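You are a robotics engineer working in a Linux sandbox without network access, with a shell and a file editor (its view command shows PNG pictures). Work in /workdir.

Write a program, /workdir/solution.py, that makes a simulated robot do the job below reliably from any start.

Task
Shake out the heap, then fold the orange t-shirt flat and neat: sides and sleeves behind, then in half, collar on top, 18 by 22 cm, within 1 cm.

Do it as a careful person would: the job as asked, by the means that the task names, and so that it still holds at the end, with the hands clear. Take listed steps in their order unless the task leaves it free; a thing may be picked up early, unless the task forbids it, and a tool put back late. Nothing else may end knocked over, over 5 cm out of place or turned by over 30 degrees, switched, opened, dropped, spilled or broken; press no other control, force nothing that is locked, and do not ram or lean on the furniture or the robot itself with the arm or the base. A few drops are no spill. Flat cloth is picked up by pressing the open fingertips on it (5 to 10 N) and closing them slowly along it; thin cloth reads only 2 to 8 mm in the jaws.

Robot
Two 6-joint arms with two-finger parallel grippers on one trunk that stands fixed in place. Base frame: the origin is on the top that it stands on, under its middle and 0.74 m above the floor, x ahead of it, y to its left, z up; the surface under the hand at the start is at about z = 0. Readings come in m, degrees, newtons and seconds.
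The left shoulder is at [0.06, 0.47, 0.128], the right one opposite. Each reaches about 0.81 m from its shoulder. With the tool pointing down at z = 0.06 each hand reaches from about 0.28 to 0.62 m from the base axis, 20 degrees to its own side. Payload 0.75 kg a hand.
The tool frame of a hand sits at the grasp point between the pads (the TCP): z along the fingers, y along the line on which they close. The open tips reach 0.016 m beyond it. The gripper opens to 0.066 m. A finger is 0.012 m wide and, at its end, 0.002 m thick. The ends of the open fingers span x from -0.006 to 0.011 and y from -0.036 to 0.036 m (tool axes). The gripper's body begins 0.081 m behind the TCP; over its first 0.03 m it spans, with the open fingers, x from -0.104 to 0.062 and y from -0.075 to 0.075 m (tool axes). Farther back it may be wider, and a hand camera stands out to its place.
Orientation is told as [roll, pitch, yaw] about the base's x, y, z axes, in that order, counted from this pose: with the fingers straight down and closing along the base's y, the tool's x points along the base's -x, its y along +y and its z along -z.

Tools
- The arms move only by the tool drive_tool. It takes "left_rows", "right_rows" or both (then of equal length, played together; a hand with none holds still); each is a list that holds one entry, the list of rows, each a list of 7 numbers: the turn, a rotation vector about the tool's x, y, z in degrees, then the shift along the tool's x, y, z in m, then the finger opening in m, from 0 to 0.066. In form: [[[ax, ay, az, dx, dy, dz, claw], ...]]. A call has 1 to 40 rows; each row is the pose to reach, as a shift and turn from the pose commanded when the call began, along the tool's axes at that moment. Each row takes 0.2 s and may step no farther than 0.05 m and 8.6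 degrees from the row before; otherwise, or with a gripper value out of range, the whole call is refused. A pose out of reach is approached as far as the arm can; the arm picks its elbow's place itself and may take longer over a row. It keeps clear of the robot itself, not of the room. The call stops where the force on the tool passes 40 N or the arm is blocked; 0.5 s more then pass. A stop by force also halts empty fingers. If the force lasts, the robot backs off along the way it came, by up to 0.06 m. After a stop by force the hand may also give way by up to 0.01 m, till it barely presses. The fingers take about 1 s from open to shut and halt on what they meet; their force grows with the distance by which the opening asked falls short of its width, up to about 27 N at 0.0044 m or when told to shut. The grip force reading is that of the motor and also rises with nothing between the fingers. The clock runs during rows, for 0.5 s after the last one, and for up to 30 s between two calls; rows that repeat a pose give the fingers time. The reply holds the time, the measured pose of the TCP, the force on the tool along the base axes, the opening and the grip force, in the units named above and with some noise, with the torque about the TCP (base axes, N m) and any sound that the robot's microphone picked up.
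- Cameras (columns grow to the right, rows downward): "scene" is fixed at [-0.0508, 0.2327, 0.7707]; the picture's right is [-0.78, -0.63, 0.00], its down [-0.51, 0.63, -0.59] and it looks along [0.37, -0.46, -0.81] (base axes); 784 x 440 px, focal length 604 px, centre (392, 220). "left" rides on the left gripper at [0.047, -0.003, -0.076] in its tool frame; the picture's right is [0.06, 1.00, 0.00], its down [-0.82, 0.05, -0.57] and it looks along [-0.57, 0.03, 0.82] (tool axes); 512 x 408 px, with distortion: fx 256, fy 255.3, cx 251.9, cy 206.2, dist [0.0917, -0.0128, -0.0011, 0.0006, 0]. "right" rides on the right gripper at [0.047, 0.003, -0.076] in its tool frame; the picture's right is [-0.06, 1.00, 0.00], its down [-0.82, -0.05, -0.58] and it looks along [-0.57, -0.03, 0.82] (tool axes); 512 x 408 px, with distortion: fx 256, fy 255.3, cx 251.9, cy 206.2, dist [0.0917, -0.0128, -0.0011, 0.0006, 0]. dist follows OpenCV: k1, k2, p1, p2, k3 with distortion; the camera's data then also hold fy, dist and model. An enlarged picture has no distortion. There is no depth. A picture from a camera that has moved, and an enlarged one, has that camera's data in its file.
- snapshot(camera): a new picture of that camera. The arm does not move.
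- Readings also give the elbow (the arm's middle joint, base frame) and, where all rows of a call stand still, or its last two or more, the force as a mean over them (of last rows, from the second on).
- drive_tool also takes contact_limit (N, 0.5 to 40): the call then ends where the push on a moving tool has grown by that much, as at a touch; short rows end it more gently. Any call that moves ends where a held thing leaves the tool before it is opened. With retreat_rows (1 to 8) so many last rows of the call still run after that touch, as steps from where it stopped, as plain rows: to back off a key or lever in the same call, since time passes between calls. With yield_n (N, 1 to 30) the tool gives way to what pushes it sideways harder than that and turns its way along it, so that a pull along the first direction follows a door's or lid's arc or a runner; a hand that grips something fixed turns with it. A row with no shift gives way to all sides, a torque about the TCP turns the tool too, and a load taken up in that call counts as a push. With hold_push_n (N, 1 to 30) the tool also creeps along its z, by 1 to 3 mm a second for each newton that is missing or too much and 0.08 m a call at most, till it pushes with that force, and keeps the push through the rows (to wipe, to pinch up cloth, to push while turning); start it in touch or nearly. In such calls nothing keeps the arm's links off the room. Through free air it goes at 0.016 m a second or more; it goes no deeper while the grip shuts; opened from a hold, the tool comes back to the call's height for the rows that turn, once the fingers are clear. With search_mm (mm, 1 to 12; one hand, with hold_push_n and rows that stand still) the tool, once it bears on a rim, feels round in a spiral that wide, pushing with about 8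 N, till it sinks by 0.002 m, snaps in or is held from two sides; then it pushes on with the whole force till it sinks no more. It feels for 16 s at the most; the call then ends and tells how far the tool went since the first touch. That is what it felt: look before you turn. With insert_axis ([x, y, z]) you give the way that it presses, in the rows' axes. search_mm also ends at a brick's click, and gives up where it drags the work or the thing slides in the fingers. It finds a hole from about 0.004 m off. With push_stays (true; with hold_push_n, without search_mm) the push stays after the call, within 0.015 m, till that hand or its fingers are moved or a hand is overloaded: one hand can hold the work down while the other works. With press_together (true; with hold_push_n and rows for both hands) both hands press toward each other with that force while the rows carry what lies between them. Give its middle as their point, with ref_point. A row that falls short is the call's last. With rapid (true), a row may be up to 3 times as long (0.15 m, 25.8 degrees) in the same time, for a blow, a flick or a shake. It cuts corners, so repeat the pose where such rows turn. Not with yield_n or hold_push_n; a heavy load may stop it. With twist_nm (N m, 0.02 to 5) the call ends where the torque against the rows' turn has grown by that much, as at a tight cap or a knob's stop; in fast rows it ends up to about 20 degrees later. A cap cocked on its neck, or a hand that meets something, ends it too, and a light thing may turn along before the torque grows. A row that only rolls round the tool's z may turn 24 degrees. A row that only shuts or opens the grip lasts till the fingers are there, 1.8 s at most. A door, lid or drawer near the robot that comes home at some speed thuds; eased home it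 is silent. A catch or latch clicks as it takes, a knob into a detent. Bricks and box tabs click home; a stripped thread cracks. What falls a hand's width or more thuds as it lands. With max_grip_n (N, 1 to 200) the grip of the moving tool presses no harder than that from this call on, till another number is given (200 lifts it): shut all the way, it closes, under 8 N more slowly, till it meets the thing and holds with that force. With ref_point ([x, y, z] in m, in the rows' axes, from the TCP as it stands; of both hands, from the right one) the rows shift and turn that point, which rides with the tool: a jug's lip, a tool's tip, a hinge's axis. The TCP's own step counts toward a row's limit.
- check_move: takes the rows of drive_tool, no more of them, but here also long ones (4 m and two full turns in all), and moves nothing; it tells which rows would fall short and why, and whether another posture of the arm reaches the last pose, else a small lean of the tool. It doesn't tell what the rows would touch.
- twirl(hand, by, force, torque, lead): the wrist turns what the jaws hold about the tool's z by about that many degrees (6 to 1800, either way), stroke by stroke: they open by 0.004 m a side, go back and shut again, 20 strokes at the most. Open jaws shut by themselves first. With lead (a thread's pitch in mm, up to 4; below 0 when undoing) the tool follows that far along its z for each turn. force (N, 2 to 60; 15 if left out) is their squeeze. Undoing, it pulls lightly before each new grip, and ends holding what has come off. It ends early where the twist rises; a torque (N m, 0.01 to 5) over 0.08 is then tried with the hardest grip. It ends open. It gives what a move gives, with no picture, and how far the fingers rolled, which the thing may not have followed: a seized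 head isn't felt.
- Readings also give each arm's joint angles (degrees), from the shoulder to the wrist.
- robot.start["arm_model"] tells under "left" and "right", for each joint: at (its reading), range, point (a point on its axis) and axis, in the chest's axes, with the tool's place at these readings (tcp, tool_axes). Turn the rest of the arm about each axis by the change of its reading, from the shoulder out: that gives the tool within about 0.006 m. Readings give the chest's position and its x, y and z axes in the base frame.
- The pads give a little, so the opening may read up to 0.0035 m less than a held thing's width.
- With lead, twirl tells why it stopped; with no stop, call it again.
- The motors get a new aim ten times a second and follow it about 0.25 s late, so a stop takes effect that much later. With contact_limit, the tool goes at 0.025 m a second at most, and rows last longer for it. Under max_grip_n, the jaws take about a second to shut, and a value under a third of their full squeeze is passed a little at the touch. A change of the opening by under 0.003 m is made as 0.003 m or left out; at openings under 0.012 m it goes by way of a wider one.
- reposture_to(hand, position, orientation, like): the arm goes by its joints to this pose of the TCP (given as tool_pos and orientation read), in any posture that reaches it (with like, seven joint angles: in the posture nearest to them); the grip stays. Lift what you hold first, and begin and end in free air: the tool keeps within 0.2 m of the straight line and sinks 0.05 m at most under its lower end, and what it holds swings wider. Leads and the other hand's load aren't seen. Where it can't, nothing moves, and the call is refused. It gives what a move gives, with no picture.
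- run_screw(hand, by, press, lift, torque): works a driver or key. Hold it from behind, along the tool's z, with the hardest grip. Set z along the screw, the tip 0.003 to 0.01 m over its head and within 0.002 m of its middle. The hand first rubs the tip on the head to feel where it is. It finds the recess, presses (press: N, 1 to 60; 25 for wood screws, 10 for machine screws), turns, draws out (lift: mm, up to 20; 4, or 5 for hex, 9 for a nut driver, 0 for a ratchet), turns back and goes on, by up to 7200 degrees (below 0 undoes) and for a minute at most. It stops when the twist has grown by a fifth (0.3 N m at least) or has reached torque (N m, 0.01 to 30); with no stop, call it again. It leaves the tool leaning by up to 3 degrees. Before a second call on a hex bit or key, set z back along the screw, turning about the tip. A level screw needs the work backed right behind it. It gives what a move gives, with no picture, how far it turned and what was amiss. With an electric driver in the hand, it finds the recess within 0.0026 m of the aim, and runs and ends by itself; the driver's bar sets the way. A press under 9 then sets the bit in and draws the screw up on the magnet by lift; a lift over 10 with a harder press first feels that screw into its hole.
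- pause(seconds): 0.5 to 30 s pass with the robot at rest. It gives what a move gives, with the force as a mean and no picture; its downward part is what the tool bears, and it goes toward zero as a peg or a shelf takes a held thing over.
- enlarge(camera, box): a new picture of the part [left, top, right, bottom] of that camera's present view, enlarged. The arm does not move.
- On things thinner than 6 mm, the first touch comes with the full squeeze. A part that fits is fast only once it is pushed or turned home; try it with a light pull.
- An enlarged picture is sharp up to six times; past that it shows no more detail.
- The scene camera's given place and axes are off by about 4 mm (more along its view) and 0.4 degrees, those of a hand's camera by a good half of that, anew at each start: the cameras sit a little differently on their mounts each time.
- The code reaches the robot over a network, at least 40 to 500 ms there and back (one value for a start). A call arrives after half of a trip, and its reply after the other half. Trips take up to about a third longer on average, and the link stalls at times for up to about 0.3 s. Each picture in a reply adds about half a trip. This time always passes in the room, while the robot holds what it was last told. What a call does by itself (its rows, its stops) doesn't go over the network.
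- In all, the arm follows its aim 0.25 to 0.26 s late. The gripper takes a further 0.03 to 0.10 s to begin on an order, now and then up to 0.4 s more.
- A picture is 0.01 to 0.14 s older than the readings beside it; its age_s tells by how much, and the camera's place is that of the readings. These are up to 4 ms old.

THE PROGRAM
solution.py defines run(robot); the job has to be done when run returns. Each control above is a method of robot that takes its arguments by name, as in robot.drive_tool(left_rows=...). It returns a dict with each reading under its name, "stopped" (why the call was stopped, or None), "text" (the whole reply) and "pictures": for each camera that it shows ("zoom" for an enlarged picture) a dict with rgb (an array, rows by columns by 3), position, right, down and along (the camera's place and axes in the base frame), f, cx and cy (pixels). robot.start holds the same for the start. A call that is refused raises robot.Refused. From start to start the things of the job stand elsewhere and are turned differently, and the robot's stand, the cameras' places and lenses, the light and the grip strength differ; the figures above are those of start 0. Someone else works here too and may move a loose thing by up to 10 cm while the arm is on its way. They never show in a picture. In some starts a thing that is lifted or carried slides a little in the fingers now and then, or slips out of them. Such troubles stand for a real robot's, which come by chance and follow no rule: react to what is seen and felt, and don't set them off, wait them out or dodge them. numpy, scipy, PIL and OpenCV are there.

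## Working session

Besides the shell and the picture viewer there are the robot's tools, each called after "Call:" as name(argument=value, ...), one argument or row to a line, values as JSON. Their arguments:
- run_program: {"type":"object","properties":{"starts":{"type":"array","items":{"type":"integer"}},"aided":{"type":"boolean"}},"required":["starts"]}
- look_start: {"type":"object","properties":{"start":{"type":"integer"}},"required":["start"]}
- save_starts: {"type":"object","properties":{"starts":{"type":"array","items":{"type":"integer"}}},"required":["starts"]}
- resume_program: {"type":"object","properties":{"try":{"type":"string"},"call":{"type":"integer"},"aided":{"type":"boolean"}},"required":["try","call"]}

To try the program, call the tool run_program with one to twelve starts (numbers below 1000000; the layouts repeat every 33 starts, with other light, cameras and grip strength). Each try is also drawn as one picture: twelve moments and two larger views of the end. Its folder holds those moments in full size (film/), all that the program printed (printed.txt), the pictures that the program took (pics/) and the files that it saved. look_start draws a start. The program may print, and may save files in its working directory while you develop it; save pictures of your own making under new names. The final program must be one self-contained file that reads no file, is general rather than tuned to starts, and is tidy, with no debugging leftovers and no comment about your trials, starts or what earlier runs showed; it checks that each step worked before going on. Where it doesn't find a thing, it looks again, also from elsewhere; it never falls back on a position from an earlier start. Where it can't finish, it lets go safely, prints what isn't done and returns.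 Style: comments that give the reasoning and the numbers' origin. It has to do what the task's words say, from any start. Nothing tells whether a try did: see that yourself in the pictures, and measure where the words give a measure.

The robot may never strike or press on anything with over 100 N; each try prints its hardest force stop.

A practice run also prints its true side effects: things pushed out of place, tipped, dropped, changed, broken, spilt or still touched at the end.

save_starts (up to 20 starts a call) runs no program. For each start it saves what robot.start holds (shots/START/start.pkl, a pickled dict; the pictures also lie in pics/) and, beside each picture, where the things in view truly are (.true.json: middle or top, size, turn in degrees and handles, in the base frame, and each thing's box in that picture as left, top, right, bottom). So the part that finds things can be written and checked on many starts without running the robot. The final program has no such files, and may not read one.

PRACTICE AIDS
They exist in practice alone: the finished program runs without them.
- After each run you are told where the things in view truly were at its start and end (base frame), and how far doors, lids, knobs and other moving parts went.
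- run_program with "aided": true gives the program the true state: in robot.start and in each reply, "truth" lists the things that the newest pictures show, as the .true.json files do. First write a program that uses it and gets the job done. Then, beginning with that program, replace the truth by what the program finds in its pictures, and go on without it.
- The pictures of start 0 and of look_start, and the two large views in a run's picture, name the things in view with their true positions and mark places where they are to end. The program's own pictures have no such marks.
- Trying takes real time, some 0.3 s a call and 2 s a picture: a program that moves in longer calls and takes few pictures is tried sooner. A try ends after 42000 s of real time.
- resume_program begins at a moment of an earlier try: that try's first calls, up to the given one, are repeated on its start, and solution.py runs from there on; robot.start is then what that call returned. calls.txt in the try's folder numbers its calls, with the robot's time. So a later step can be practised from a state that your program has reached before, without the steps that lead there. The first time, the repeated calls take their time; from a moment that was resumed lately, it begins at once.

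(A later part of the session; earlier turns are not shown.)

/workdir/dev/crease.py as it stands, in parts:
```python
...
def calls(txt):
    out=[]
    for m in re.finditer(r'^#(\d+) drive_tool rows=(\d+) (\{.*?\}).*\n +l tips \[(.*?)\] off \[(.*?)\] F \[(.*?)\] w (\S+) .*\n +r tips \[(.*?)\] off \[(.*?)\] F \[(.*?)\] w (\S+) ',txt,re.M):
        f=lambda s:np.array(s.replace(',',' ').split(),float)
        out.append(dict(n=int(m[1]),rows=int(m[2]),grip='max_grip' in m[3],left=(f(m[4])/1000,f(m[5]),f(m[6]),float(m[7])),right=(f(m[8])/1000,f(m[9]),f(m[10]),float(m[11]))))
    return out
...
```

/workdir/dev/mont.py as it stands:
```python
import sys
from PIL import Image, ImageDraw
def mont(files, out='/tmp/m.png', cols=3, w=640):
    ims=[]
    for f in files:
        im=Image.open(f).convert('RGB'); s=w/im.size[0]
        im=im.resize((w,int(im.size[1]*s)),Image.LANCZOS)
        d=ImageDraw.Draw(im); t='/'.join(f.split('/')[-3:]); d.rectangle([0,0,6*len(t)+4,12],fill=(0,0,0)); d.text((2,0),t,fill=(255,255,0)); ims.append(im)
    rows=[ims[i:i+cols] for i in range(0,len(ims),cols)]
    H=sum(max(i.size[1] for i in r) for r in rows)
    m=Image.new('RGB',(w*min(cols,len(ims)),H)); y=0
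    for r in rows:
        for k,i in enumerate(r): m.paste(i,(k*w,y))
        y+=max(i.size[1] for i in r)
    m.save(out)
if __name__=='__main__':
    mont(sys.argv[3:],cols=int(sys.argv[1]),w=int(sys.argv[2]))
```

View /tmp/m138.png

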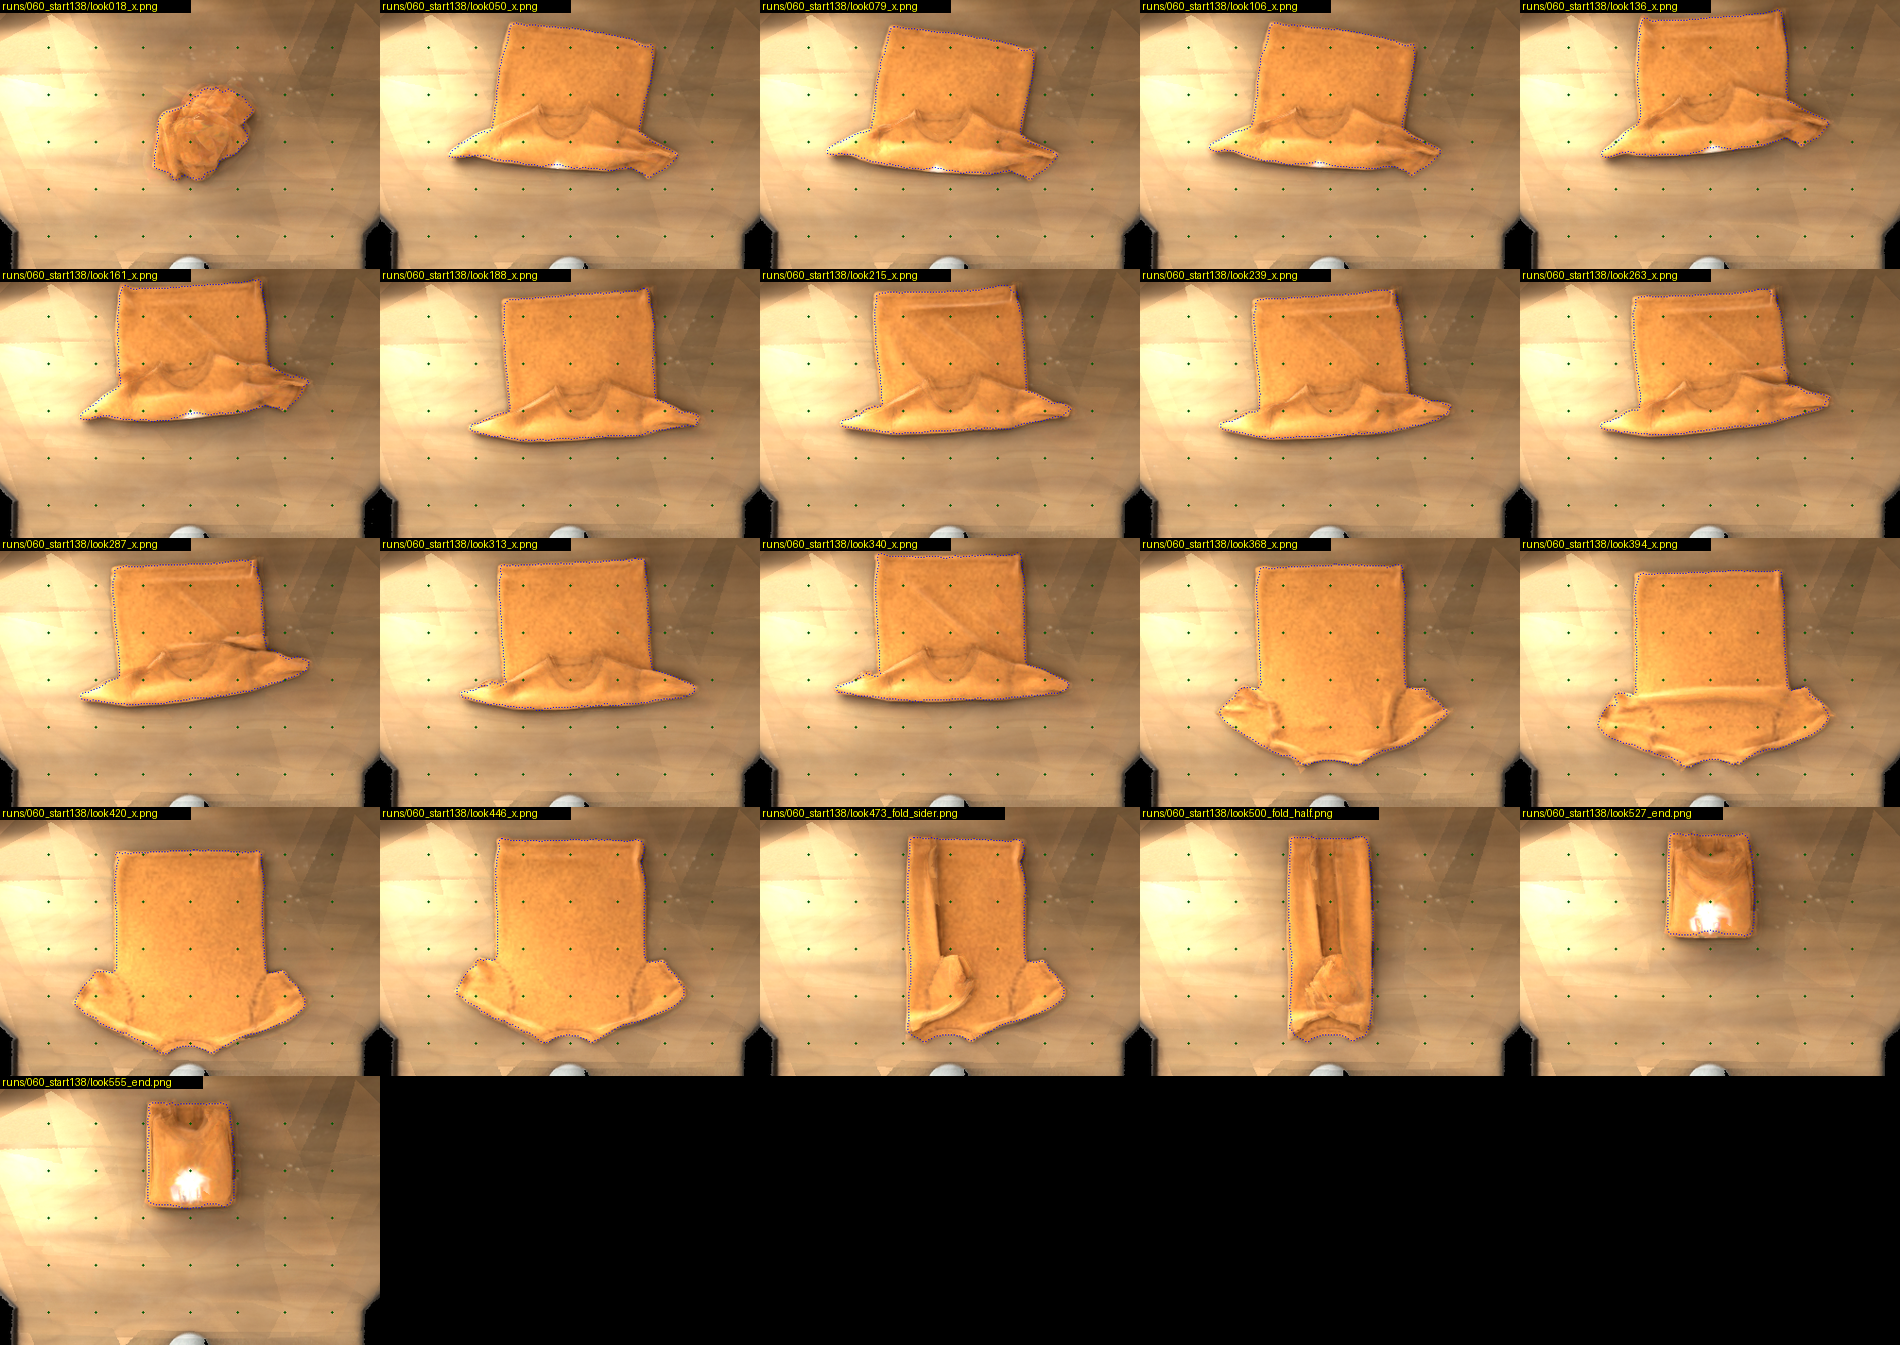

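```bash
cd /workdir && grep -n '^def \|^class \|    def ' solution.py; sed -n '/^def run/,$p' solution.py
```

```text
27:class Unfinished(Exception):
33:def unit(v):
38:def rotation(vector):
42:def rotation_vector(R):
46:def pose(position, R):
52:def attitude(roll, pitch, yaw):
58:def gap(A, B):
64:def between(A, B, share):
70:def tips(T):
74:def shifted(T, by):
78:def body(T):
84:class Arm:
90:    def __init__(self, start, side):
104:    def chain(self, q):
114:    def read_pose(self, q):
117:    def true_pose(self, q):
120:    def solve(self, goal, q, true=True):
141:    def reach(self, goal, true=True):
153:class Grid:
156:    def __init__(self, cell, x=(0.03, 0.63), y=(-0.42, 0.42)):
161:    def place(self, index):
164:    def index(self, xy):
167:    def at(self, image, xy):
172:def disc(radius):
177:def blur(image, sigma, weight=None):
183:class View:
186:    def __init__(self, camera, picture, q=None):
198:    def mask_fingers(self, tool, opening=WIDE):
205:    def pixel(self, points, T=None):
217:    def rays(self, points):
221:    def on_table(self, grid, height=0.0):
228:def redness(rgb):
233:def texture(rgb, usable, cell):
244:def orange_blob(view, grid):
266:class Calibration:
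277:    def __init__(self, arms):
286:    def place(self, view, x=None):
301:    def adjust(self, views, matches, x):
336:    def footprint(view, rays, height):
344:    def blob_matches(self, views):
354:    def patch_matches(self, views, cell, search, cloth):
383:    def update(self, views, first):
404:def sharp_peak(score):
425:class OutOfReach(Exception):
429:class Hands:
432:    def __init__(self, robot):
439:    def joints(self, side):
442:    def read(self, side):
445:    def where(self, side):
449:    def aimed(self, side):
452:    def holds(self, side):
456:    def drive(self, paths, **options):
474:    def lines(self, routes, pace=0.04, turn=8.0):
489:    def steps(self, starts, ends, pace, turn):
500:    def follow(self, routes, pace=0.04, turn=8.0, **options):
503:    def home_in(self, goals, opening):
508:    def travel(self, goals, opening=WIDE, true=True):
514:    def nearest(self, side, goal):
521:    def place(self, side, position, orientation):
530:    def shut(self, slides):
541:    def let_go(self, sides, opening=0.03, ease=0.0, strokes=None):
551:    def view(self, camera):
560:def across(v):
565:def grip(xy, height, facing, lean=(0.0, 0.0)):
576:def apart(A, B):
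583:def turned(v, degrees):
587:def swing(a, b, height, landing, facing, leans, yaw=0.0):
607:def grown(mask, metres):
611:def shrunk(mask, metres):
615:def opened(mask, metres):
620:def closed(mask, metres):
626:def largest(mask):
631:def hull(mask):
638:def wood_levels(colour, free):
646:    def trend(values, wood):
663:def shirt_score(view, near, height=CLOTH):
683:def relief(views):
701:def steepness(views):
713:class Sight:
721:    def __init__(self, views):
743:class Eyes:
751:    def __init__(self, hands):
756:    def stand(self, number, side, aside=0.0):
761:    def go(self, number, aside=0.0):
767:    def look(self):
781:    def moved(self):
804:def outline(mask):
809:def far_ends(sight, toward=None):
828:def near_ends(sight):
846:def line_fit(t, values):
855:class Layout:
863:    def __init__(self, sight):
879:    def set_axes(self, origin, u):
883:    def square(self):
888:    def align(self, side, half):
894:    def uv(self, xy):
897:    def xy(self, u, v):
900:    def extent(self, axis, sign, places):
905:    def edge(self, side, u):
908:    def top(self, v):
911:    def hem(self, v):
914:    def overhang(self, side):
918:    def size(self):
928:    def shows_front(self):
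935:    def cuff(self, side):
941:    def seam(self, side, v):
956:    def rucked(self, side, seam):
984:def opposite(side):
988:class Folder:
991:    def __init__(self, hands, eyes):
996:    def bite(self):
1000:    def press(self):
1004:    def pinch(self, goals, opening, slides=None, above=0.08, stand=0, stages=(0.0,), reading=(FIRM, WIDE)):
1013:        def over(height):
1029:    def carry(self, goals, paths, opening, slides=None, strokes=None, **options):
1050:    def put_down(self):
1059:    def shake_out(self, ends, by_shoulders=False):
1070:        def held(x, half, z, inward, forward=0.0):
1074:        def along(stops, *pace, **options):
1097:    def open_collar(self, shirt, seams):
1115:    def draw(self, grips, targets, height):
1124:    def spread_sleeves(self, shirt):
1133:    def hem_grip(self, shirt, side):
1144:    def homeward(shirt, places, way):
1152:    def pull_hem(self, shirt, least=0.0):
1160:    def pull_shoulders(self, shirt):
1171:    def fold_side(self, shirt, side):
1185:        def way(u, v):
1212:    def fold_half(self, strip):
1235:    def smooth(self, packet):
1244:        def at(u, v, height):
1247:        def along(poses, pace=0.04):
1250:        def stroke(v):
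1268:class Job:
1271:    def __init__(self, hands, eyes):
1278:    def do(self):
1302:    def choose(self, sight):
1328:    def shake_again(self, shirt):
1333:    def stretch(self, shirt):
1338:    def stretches(self):
1341:    def for_open(self, shirt):
1364:    def toward_place(self, shirt):
1376:def report(packet):
1387:def work(job):
1402:def run(robot):
def run(robot):
    hands = Hands(robot)
    work(Job(hands, Eyes(hands)))
```

```bash
cd /workdir && sed -n 984,1123p solution.py; sed -n 1264,1404p solution.py
```

```text
def opposite(side):
    return SIDES[side == "left"]


class Folder:
    """The steps of the job. Each returns whether the hands did their part; a look then tells the result."""

    def __init__(self, hands, eyes):
        self.hands, self.eyes = hands, eyes
        self.misses = 0                         # failed attempts in a row, up to 3
        self.openings = 0                       # attempts at open_collar since the last shake

    def bite(self):
        """After each miss the fingers go this much farther in from the edge."""
        return 0.003 * self.misses

    def press(self):
        """Aimed this far into the table, the soft joints press with 5 to 10 N."""
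        return -0.003 - 0.001 * self.misses

    def pinch(self, goals, opening, slides=None, above=0.08, stand=0, stages=(0.0,), reading=(FIRM, WIDE)):
        """Sets the open fingertips on the cloth and shuts them. Lets go again unless all read within reading."""
        hands = self.hands
        goals = {side: hands.nearest(side, T) for side, T in goals.items()}
        if not apart(*goals.values()):
            raise OutOfReach()
        # A leaning finger touches with its corner, 0.008 m from its middle.
        goals = {side: shifted(T, 0.008 * abs(T[2, 0]) * UP) for side, T in goals.items()}

        def over(height):
            return {side: shifted(T, height * UP) for side, T in goals.items()}

        self.eyes.go(stand)
        # One arm travels at a time, as their ways may cross. Just over the cloth, the readings
        # tell how far the soft joints fall short, and the last stretch makes up for that.
        down = (all(hands.travel({side: T}, opening) for side, T in over(above).items())
                and hands.follow({side: [(T, opening)] for side, T in over(0.028).items()}, 0.025)
                and all(hands.home_in(over(height), opening) for height in stages))
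        if down and not self.eyes.moved():
            widths = hands.shut(slides or dict.fromkeys(SIDES, (0.0, 0.0)))
            if all(reading[0] < width < reading[1] for width in widths.values()):
                return True
        hands.let_go(SIDES, opening, ease=SAG)
        return False

    def carry(self, goals, paths, opening, slides=None, strokes=None, **options):
        """Pinches, takes the cloth along these poses and lets go. Both hands go back if one loses it."""
        hands, count = self.hands, len(paths["left"])
        paths = {side: [hands.nearest(side, T) for T in path] for side, path in paths.items()}
        for side, stroke in (strokes or {}).items():
            hands.nearest(side, shifted(paths[side][-1], stroke))
        if not self.pinch(goals, opening, slides, **options):
            return False
        starts = {side: shifted(hands.aimed(side), 0.02 * UP) for side in SIDES}
        for first, last in ((0, 2), (2, 4), (4, count - 1)):
            arrived = hands.follow({side: [(T, 0.0) for T in path[first:last]] for side, path in paths.items()}, 0.028)
            if not (arrived and all(hands.holds(side) for side in SIDES)):
                back = last - 1 if arrived else first
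                hands.follow({side: [(T, 0.0) for T in path[:back][::-1] + [starts[side]]]
                              for side, path in paths.items()}, 0.028)
                hands.let_go(SIDES)
                return False
        hands.home_in({side: path[-1] for side, path in paths.items()}, 0.0)
        hands.let_go(SIDES, 0.016 if strokes else 0.03, strokes=strokes)
        return True

    def put_down(self):
        """Lowers whatever the hands still hold, and lets go of it."""
        hands = self.hands
        shut = [side for side in SIDES if hands.opening[side] == 0]
        if shut:
            hands.follow({side: [(shifted(hands.aimed(side), min(0.04 - tips(hands.aimed(side))[2], 0.0) * UP), 0.0)]
                          for side in shut}, 0.028)
            hands.let_go(shut)

    def shake_out(self, ends, by_shoulders=False):
        """Lifts the shirt by two ends, shakes it, and draws it over the table toward the robot.

        The ends that stick out of the heap are the sleeves. Held 0.46 m apart, just under their
        span, and 0.45 m high, the shirt hangs free and the shakes undo its twists. Drawn in from
        near the wall, it comes to lie with the hem away from the robot. It hangs 0.32 m below
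        the cuffs and 0.38 m below the shoulders, so these are laid down nearer.
        """
        hands = self.hands
        span, hang, last = (SHOULDER + 0.003, 0.38, 0.16) if by_shoulders else (0.235, 0.32, 0.28)

        def held(x, half, z, inward, forward=0.0):
            return {side: (grip((x, SIGN[side] * half), z, (0, -SIGN[side]), (forward, -SIGN[side] * inward)), 0.0)
                    for side in SIDES}

        def along(stops, *pace, **options):
            arrived = hands.follow({side: [stop[side] for stop in stops] for side in SIDES}, *pace, **options)
            return arrived and all(hands.holds(side) for side in SIDES)

        # The heap is small, so the hands lean apart till their bodies clear each other.
        for lean in (15, 22, 29, 36):
            goals = {side: grip(xy - self.bite() * out, self.press(), -out, -lean * out) for side, (xy, out) in ends.items()}
            if apart(*goals.values()):
                break
        if not self.pinch(goals, 0.045, above=0.13):
            return False
        raised = {side: (shifted(hands.aimed(side), 0.10 * UP), 0.0) for side in SIDES}
        lift = [raised, held(0.30, min(span, 0.17), 0.30, 30), held(0.32, span - 0.005, 0.45, 50)]
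        shakes = [held(x, span - 0.005, z, 50) for x, z in [(0.38, 0.41), (0.28, 0.46)] * 2 + [(0.34, 0.44)]]
        lay = [held(0.55, span, hang + 0.04, 35, 20), held(0.54, span, hang - 0.03, 30, 10),
               held(0.46, span, hang - 0.13, 20), held(last, span, 0.025, 15)]
        done = along(lift, 0.045) and along(shakes, 0.125, 25, rapid=True) and along(lay, 0.035)
        if not done:
            along([held(0.30, span, 0.03, 15)], 0.035)
        hands.let_go(SIDES, 0.045)
        self.openings = 0
        return done

    def open_collar(self, shirt, seams):
        """Turns back the shoulders, which have fallen onto the body.

        The jaws straddle the seam, tilted by 7 degrees so that one finger rests on the shoulder and
        the other passes over the body. Two layers read up to 3.3 mm. If that grip fails, the tool
        slides as the jaws shut, so that the finger over the body stays and cannot gather it; the
        shoulder may then double up in the jaws and read a little more.
        """
        slide, height, most = SEAM_GRIPS[self.openings]
        goals, paths, self.openings = {}, {}, self.openings + 1
        for side, u in seams.items():
            k, inward = SIGN[side], -SIGN[side] * shirt.v
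            a, b = shirt.xy(u + 0.022, k * 0.105), shirt.xy(0.395, k * 0.11)
            goals[side] = grip(a, height, inward, 20 * inward - 7 * shirt.u)
            paths[side] = swing(a - slide * shirt.u, b, 0.07, 0.018, inward, [20 * inward] * 2)
        return self.carry(goals, paths, 0.046, dict.fromkeys(SIDES, -slide * shirt.u),
                          stages=(0.006, 0.0), reading=(0.001, most))

    def draw(self, grips, targets, height):
        """Lifts cloth a little and draws it to the targets. A grip is a spot, facing, lean and slide."""
        goals, paths, slides = {}, {}, {}
        for side, (a, facing, lean, slides[side]) in grips.items():
            goals[side], a = grip(a, self.press(), facing, lean), a + slides[side]
            paths[side] = [grip(a + t * (targets[side] - a), 0.015 + share * (height - 0.015), facing, lean)
                           for t, share in ((0, 0.3), (0, 1), (0.2, 1), (0.45, 0.8), (0.75, 0.45), (0.9, 0.18), (1, 0))]
        return self.carry(goals, paths, 0.036, slides)



# ---------------------------------------------------------------- the job

class Job:
    """Looks, does the step that the shirt's shape calls for, and looks again."""

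    def __init__(self, hands, eyes):
        self.hands, self.eyes, self.folder = hands, eyes, Folder(hands, eyes)
        self.shakes = 0
        self.made = []                          # the steps made since the last shake
        self.folding = False                    # whether a side's fold has been begun since then
        self.astray = False                     # whether the last step was out of reach

    def do(self):
        """Returns the folded shirt's layout. Nine steps get there; the rest are for mending."""
        folder, failures = self.folder, 0
        for _ in range(30):
            sight = self.eyes.look()
            step = self.choose(sight)
            if step is None:
                return Layout(sight)
            self.folding |= step[0] == folder.fold_side
            try:
                self.astray, worked = False, step[0](*step[1:])
            except OutOfReach:
                folder.put_down()
                self.astray, worked = True, False
            failures = 0 if worked else failures + 1
            folder.misses = min(failures, 3)
            if failures == 6:
                break
            if worked and step[0] == folder.shake_out:
                self.shakes, self.made, self.folding = self.shakes + 1, [], False
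            elif worked:
                self.made.append(step[0])
        raise Unfinished(f"the step '{step[0].__name__}' and what follows it")

    def choose(self, sight):
        folder = self.folder
        if self.shakes == 0:
            return folder.shake_out, far_ends(sight)
        shirt = Layout(sight)
        if folder.fold_half in self.made and shirt.length < 0.27:
            return None if folder.smooth in self.made else (folder.smooth, shirt)
        if shirt.crooked < 0.02 and shirt.length > 0.37 and self.astray:
            return self.toward_place(shirt) or (folder.pull_hem, shirt)
        if shirt.crooked < 0.015 and 0.148 < shirt.half < 0.17:
            step = self.for_open(shirt)
            if step:
                return step
        elif self.folding and shirt.crooked < 0.02 and shirt.length > 0.37 and shirt.half < 0.14:
            # A sleeve stands out by 0.07 m or more, the shoulder of a folded side by less than 0.04.
            side = max(SIDES, key=shirt.overhang)
            if shirt.half > 0.105 and shirt.overhang(side) > 0.05:
                return folder.fold_side, shirt, side
            if shirt.half <= 0.105 and shirt.overhang(side) < 0.06:
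                return folder.fold_half, shirt
        # Where the outline is over 0.03 m from a rectangle's, the hem's corners cannot be told for sure.
        if (0.13 < shirt.half < 0.18 and shirt.crooked < 0.03 and not self.astray
                and folder.fold_side not in self.made and self.stretches() < 4):
            return self.stretch, shirt
        return self.shake_again(shirt)

    def shake_again(self, shirt):
        if self.shakes > 3:
            raise Unfinished("the shirt does not open flat, so it is not folded")
        return self.folder.shake_out, *near_ends(shirt.sight)

    def stretch(self, shirt):
        """A body that lies askew or pleated comes right when it is drawn back and forth, at its full width."""
        back = shirt.length > 0.37 and self.stretches() % 2
        return self.folder.pull_shoulders(shirt) if back else self.folder.pull_hem(shirt, least=0.141)

    def stretches(self):
        return self.made.count(self.stretch)

    def for_open(self, shirt):
        folder = self.folder
        if shirt.length < 0.335:
            if folder.openings == len(SEAM_GRIPS):
                return self.shake_again(shirt)
            seams = {side: shirt.seam(side, 0.105) for side in SIDES}
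            if None in seams.values():
                return None
            if self.stretches() == 0 and any(shirt.rucked(side, seams[side]) for side in SIDES):
                return self.stretch, shirt
            return folder.open_collar, shirt, seams
        if shirt.length < 0.37:
            return None
        if shirt.shows_front():
            raise Unfinished("the shirt lies open but face up, so it is not folded")
        for step in (folder.spread_sleeves, folder.pull_shoulders, folder.pull_hem):
            if step not in self.made:
                return step, shirt
        if shirt.length < 0.415 and self.made[-1] == folder.pull_hem and self.made.count(folder.pull_shoulders) < 2:
            return folder.pull_shoulders, shirt
        pulls = self.made.count(folder.pull_shoulders) + self.made.count(folder.pull_hem)
        return pulls < 6 and self.toward_place(shirt) or (folder.fold_side, shirt, "left")

    def toward_place(self, shirt):
        """The pull that brings the shirt nearer to where it is folded, or None if it lies there."""
        (x, y), sideways = shirt.origin, shirt.xy(0.32, 0.0)[1]
        if x < HEM_X - 0.02:
            return self.folder.pull_hem, shirt
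        if x > HEM_X + 0.02 or abs(sideways) > 0.018:
            return self.folder.pull_shoulders, shirt
        if abs(y) > 0.035:
            return self.folder.pull_hem, shirt
        return None


def report(packet):
    width, length = packet.size()
    print(f"The shirt is folded to {100 * width:.1f} by {100 * length:.1f} cm.")
    if max(abs(width - WIDTH), abs(length - LENGTH)) > TOLERANCE:
        print("Not done: that is more than 1 cm off 18 by 22 cm.")
    if np.percentile(packet.sight.height[packet.sight.mask], 90) > 0.045:     # the layers make 0.03 m
        print("Not done: it does not lie flat.")
    if not packet.shows_front():
        print("Not done: the front with the collar is not seen on top.")


def work(job):
    robot = job.hands.robot
    try:
        for side in SIDES:
            job.hands.place(side, *job.eyes.stand(0, side))
        report(job.do())
    except (Unfinished, OutOfReach, robot.Refused) as trouble:
        print(f"Not done: {trouble}.")
    try:
        job.folder.put_down()
        job.eyes.go(0)
    except (OutOfReach, robot.Refused) as trouble:
        print(f"The hands could not be taken away: {trouble}.")


def run(robot):
    hands = Hands(robot)
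    work(Job(hands, Eyes(hands)))
```

```bash
cd /workdir && sed -n 48,140p runs/060_start138/calls.txt | awk '{printf "%s:%s:%s  ", $1,$2,$4} END {print ""}'; ls runs/060_start138/pics | wc -l; ls runs/060_start138/pics | sed -n 30,60p | tr '\n' ' '; echo; ls runs/060_start138; ls runs/060_start138/film; cat dev/gripview.py | head -40
```

```text
48:88.7:drive_tool  49:90.4:drive_tool  50:91.8:drive_tool  51:94.5:drive_tool  52:94.8:snapshot  53:95.4:snapshot  54:95.9:snapshot  55:99.2:drive_tool  56:99.5:snapshot  57:100.0:snapshot  58:102.0:drive_tool  59:102.4:snapshot  60:103.0:snapshot  61:107.4:drive_tool  62:107.8:snapshot  63:108.3:snapshot  64:113.7:drive_tool  65:116.5:drive_tool  66:119.4:drive_tool  67:120.8:drive_tool  68:121.9:drive_tool  69:123.0:drive_tool  70:123.3:snapshot  71:126.0:drive_tool  72:127.5:drive_tool  73:129.0:drive_tool  74:131.7:drive_tool  75:132.1:snapshot  76:132.6:snapshot  77:133.1:snapshot  78:136.4:drive_tool  79:136.8:snapshot  80:137.3:snapshot  81:139.4:drive_tool  82:139.8:snapshot  83:140.3:snapshot  84:144.8:drive_tool  85:145.1:snapshot  86:145.6:snapshot  87:151.2:drive_tool  88:154.3:drive_tool  89:158.1:drive_tool  90:159.6:drive_tool  91:161.1:drive_tool  92:161.5:snapshot  93:163.9:drive_tool  94:165.2:drive_tool  95:166.5:drive_tool  96:167.8:drive_tool  97:168.8:drive_tool  98:170.3:drive_tool  99:171.8:drive_tool  100:175.3:drive_tool  101:175.7:snapshot  102:176.2:snapshot  103:176.8:snapshot  104:180.1:drive_tool  105:180.5:snapshot  106:181.1:snapshot  107:183.3:drive_tool  108:183.7:snapshot  109:184.2:snapshot  110:188.5:drive_tool  111:188.9:snapshot  112:189.4:snapshot  113:194.9:drive_tool  114:197.8:drive_tool  115:200.6:drive_tool  116:202.1:drive_tool  117:203.2:drive_tool  118:204.3:drive_tool  119:204.7:snapshot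  120:207.2:drive_tool  121:208.8:drive_tool  122:210.3:drive_tool  123:213.2:drive_tool  124:213.5:snapshot  125:214.0:snapshot  126:214.6:snapshot  127:217.8:drive_tool  128:218.2:snapshot  129:218.7:snapshot  130:220.8:drive_tool  131:221.2:snapshot  132:221.8:snapshot  133:226.1:drive_tool  134:226.5:snapshot  135:227.0:snapshot  136:231.6:drive_tool  137:233.9:drive_tool  138:236.5:drive_tool  139:238.3:drive_tool  140:239.6:drive_tool  
424
038_right.png 039_scene.json 039_scene.png 041_left.json 041_left.png 042_right.json 042_right.png 045_left.json 045_left.png 046_right.json 046_right.png 049_left.json 049_left.png 050_right.json 050_right.png 059_scene.json 059_scene.png 065_left.json 065_left.png 066_right.json 066_right.png 068_scene.json 068_scene.png 070_left.json 070_left.png 071_right.json 071_right.png 074_left.json 074_left.png 075_right.json 075_right.png 
calls.txt
film
film.png
log.txt
look018_x.pkl
look018_x.png
look050_x.pkl
look050_x.png
look079_x.pkl
look079_x.png
look106_x.pkl
look106_x.png
look136_x.pkl
look136_x.png
look161_x.pkl
look161_x.png
look188_x.pkl
look188_x.png
look215_x.pkl
look215_x.png
look239_x.pkl
look239_x.png
look263_x.pkl
look263_x.png
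look287_x.pkl
look287_x.png
look313_x.pkl
look313_x.png
look340_x.pkl
look340_x.png
look368_x.pkl
look368_x.png
look394_x.pkl
look394_x.png
look420_x.pkl
look420_x.png
look446_x.pkl
look446_x.png
look473_fold_sider.pkl
look473_fold_sider.png
look500_fold_half.pkl
look500_fold_half.png
look527_end.pkl
look527_end.png
look555_end.pkl
look555_end.png
pics
printed.txt
solution.py
00_0s.png
01_64s.png
02_102s.png
03_177s.png
04_304s.png
05_378s.png
06_463s.png
07_532s.png
08_637s.png
09_780s.png
10_826s.png
11_905s.png
import sys; sys.path.insert(0,'/workdir/dev')
from lib import *
import re
ims=[]
for d in sorted(glob.glob(f'runs/{sys.argv[1]}_start*')):
    H=re.findall(r'SNAP fold_half down hands (\[\[.*?\]\])',open(d+'/log.txt').read()); W=re.findall(r'SNAP fold_half shut .* w (\[.*\])',open(d+'/log.txt').read())
    for n,f in enumerate(sorted(glob.glob(d+'/look*_fold_half.pkl'))):
        vs,t=load_look(f); S=sight_of(f); L=Layout(S); s=0.0007
        U,Vv=np.meshgrid(np.arange(0.28,0.46,s),np.arange(0.115,-0.115,-s),indexing='ij'); xy=L.xy(U,Vv)
        g=Grid(0.001,(0.04,0.35),(-0.2,0.2)); rgb,_=vs[0].on_table(g,0.012); im=u8(rgb*(150/np.median(rgb[...,1]))); Y=im[...,1].astype(np.float32); im=u8(im*0.9+(1.0*(Y-blur(Y,12)))[...,None]); ix=g.index(xy).astype(np.float32); im=cv2.remap(im,ix[...,1],ix[...,0],1)
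        px=lambda uv:np.c_[(0.115-uv[:,1])/s,(uv[:,0]-0.28)/s].round().astype(np.int32)
        cv2.polylines(im,[px(L.uv(outline(S.mask)))],True,(0,255,0))
        if n<len(H):
            for u,v in np.array(eval(H[n]))/1000:
                for du in (-0.021,0.021): cv2.polylines(im,[px(np.array([[u+du,v-0.006],[u+du,v+0.006]]))],False,(0,0,255),2)
        cv2.putText(im,d[14:]+' '+(W[n] if n<len(W) else ''),(3,12),0,0.45,(0,0,0)); ims.append(im)
tile(ims,5)
```

```bash
cd /workdir && grep -n "SEAM_GRIPS =" -A4 solution.py | head; python3 - <<'E'
import glob,re
for d in sorted(glob.glob('runs/060_start*')):
    s=''.join({'drive_tool':'d','snapshot':'s','reposture_to':'r'}.get(l.split()[3],'?') for l in open(d+'/calls.txt') if len(l.split())>3)
    parts=re.split(r'd?sss?[dr]+ss[dr]+ss[dr]+ss',s)
    print(d[-3:], [ '/'.join(str(len(x)) for x in p.split('s')) for p in parts])
E
python3 dev/mont.py 6 320 runs/060_start133/look0*.png runs/060_start133/look1[03]*.png runs/060_start135/look0*.png runs/060_start140/look0*.png runs/060_start140/look110*.png && cp /tmp/m.png /tmp/m2.png
```

```text
977:SEAM_GRIPS = [(0.0, 0.0053, 0.0033), (0.02, 0.0065, 0.0039), (0.014, 0.0053, 0.0039)]
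978-
979-# The shirt is about 0.316 m wide and 0.43 m long. Its cuffs' outer corners are 0.32 m from the hem
980-# and 0.24 m from the middle, and its shoulders' seams about 0.39 m from the hem. Spots on it are
981-# measured from its outline; these sizes only tell where a part belongs once it is spread.
132 ['2', '5/6', '6/7', '5/7', '5/7', '5/7', '5/8', '5/8', '5/8', '2/12', '1']
133 ['2', '5/10', '6/3', '6/7', '5/6', '5/11', '5/11', '5/8', '5/12', '5/12', '5/8', '2/11', '1']
134 ['2', '5/6', '6/7', '5/7', '5/7', '5/7', '5/8', '5/8', '5/8', '2/12', '1']
135 ['2', '5/2', '5/6', '6/7', '5/7', '5/7', '5/7', '5/8', '5/8', '5/8', '2/11', '1']
136 ['2', '5/6', '6/7', '5/7', '5/7', '5/7', '5/8', '5/8', '5/8', '2/12', '1']
137 ['2', '5/6', '6/7', '5/7', '5/7', '5/7', '5/8', '5/8', '5/8', '2/12', '1']
138 ['2', '5/6', '6/3', '6/3', '5/7', '6/3', '5/6', '5/7', '6/3', '6/3', '6/3', '5/6', '5/7', '6/7', '5/7', '5/7', '5/7', '5/8', '5/8', '5/8', '2/12', '1']
139 ['2', '5/6', '6/7', '5/7', '5/7', '5/7', '5/8', '5/8', '5/8', '2/11', '1']
140 ['2', '5/10', '6/3', '6/7', '5/11', '5/11', '5/11', '5/12', '5/12', '5/12', '2/12', '1']
141 ['2', '5/6', '6/7', '5/11', '5/11', '5/11', '5/12', '5/12', '5/12', '2/12', '1']
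142 ['2', '5/6', '6/7', '5/11', '5/11', '5/11', '5/12', '5/12', '5/8', '2/12', '1']
143 ['2', '5/10', '6/7', '5/11', '5/11', '5/11', '5/12', '5/12', '5/12', '2/12', '1']
```

View /tmp/m2.png

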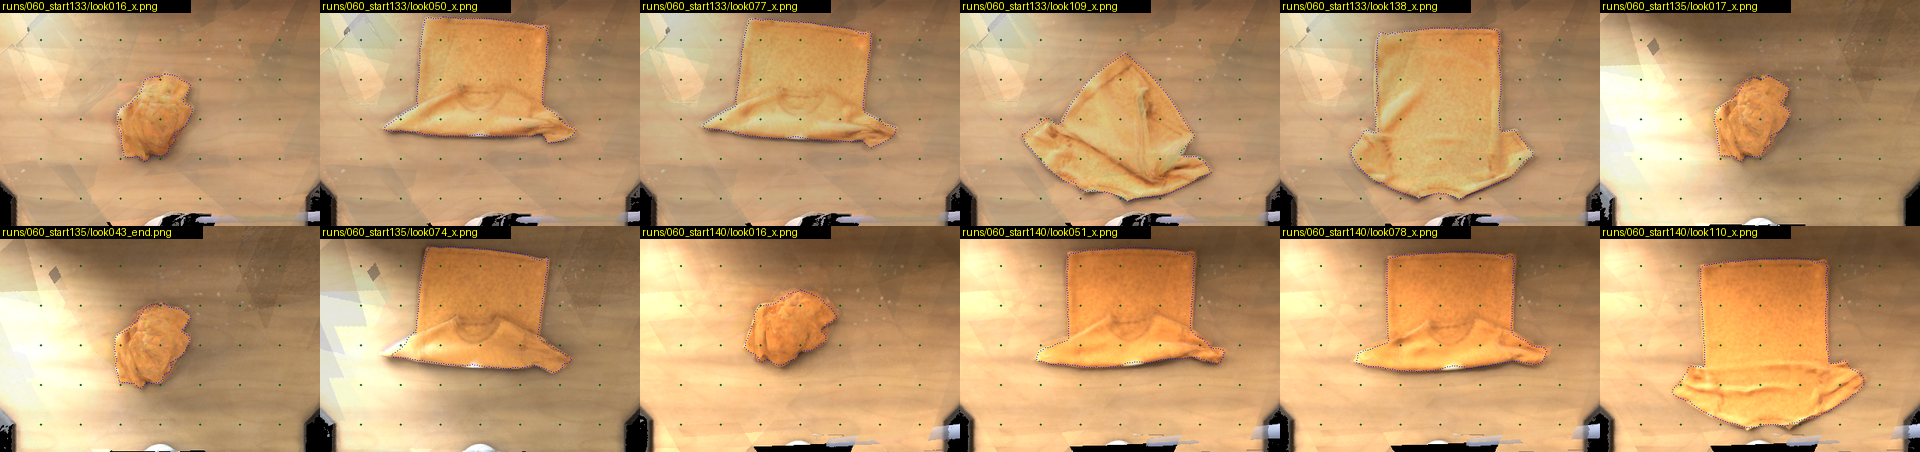

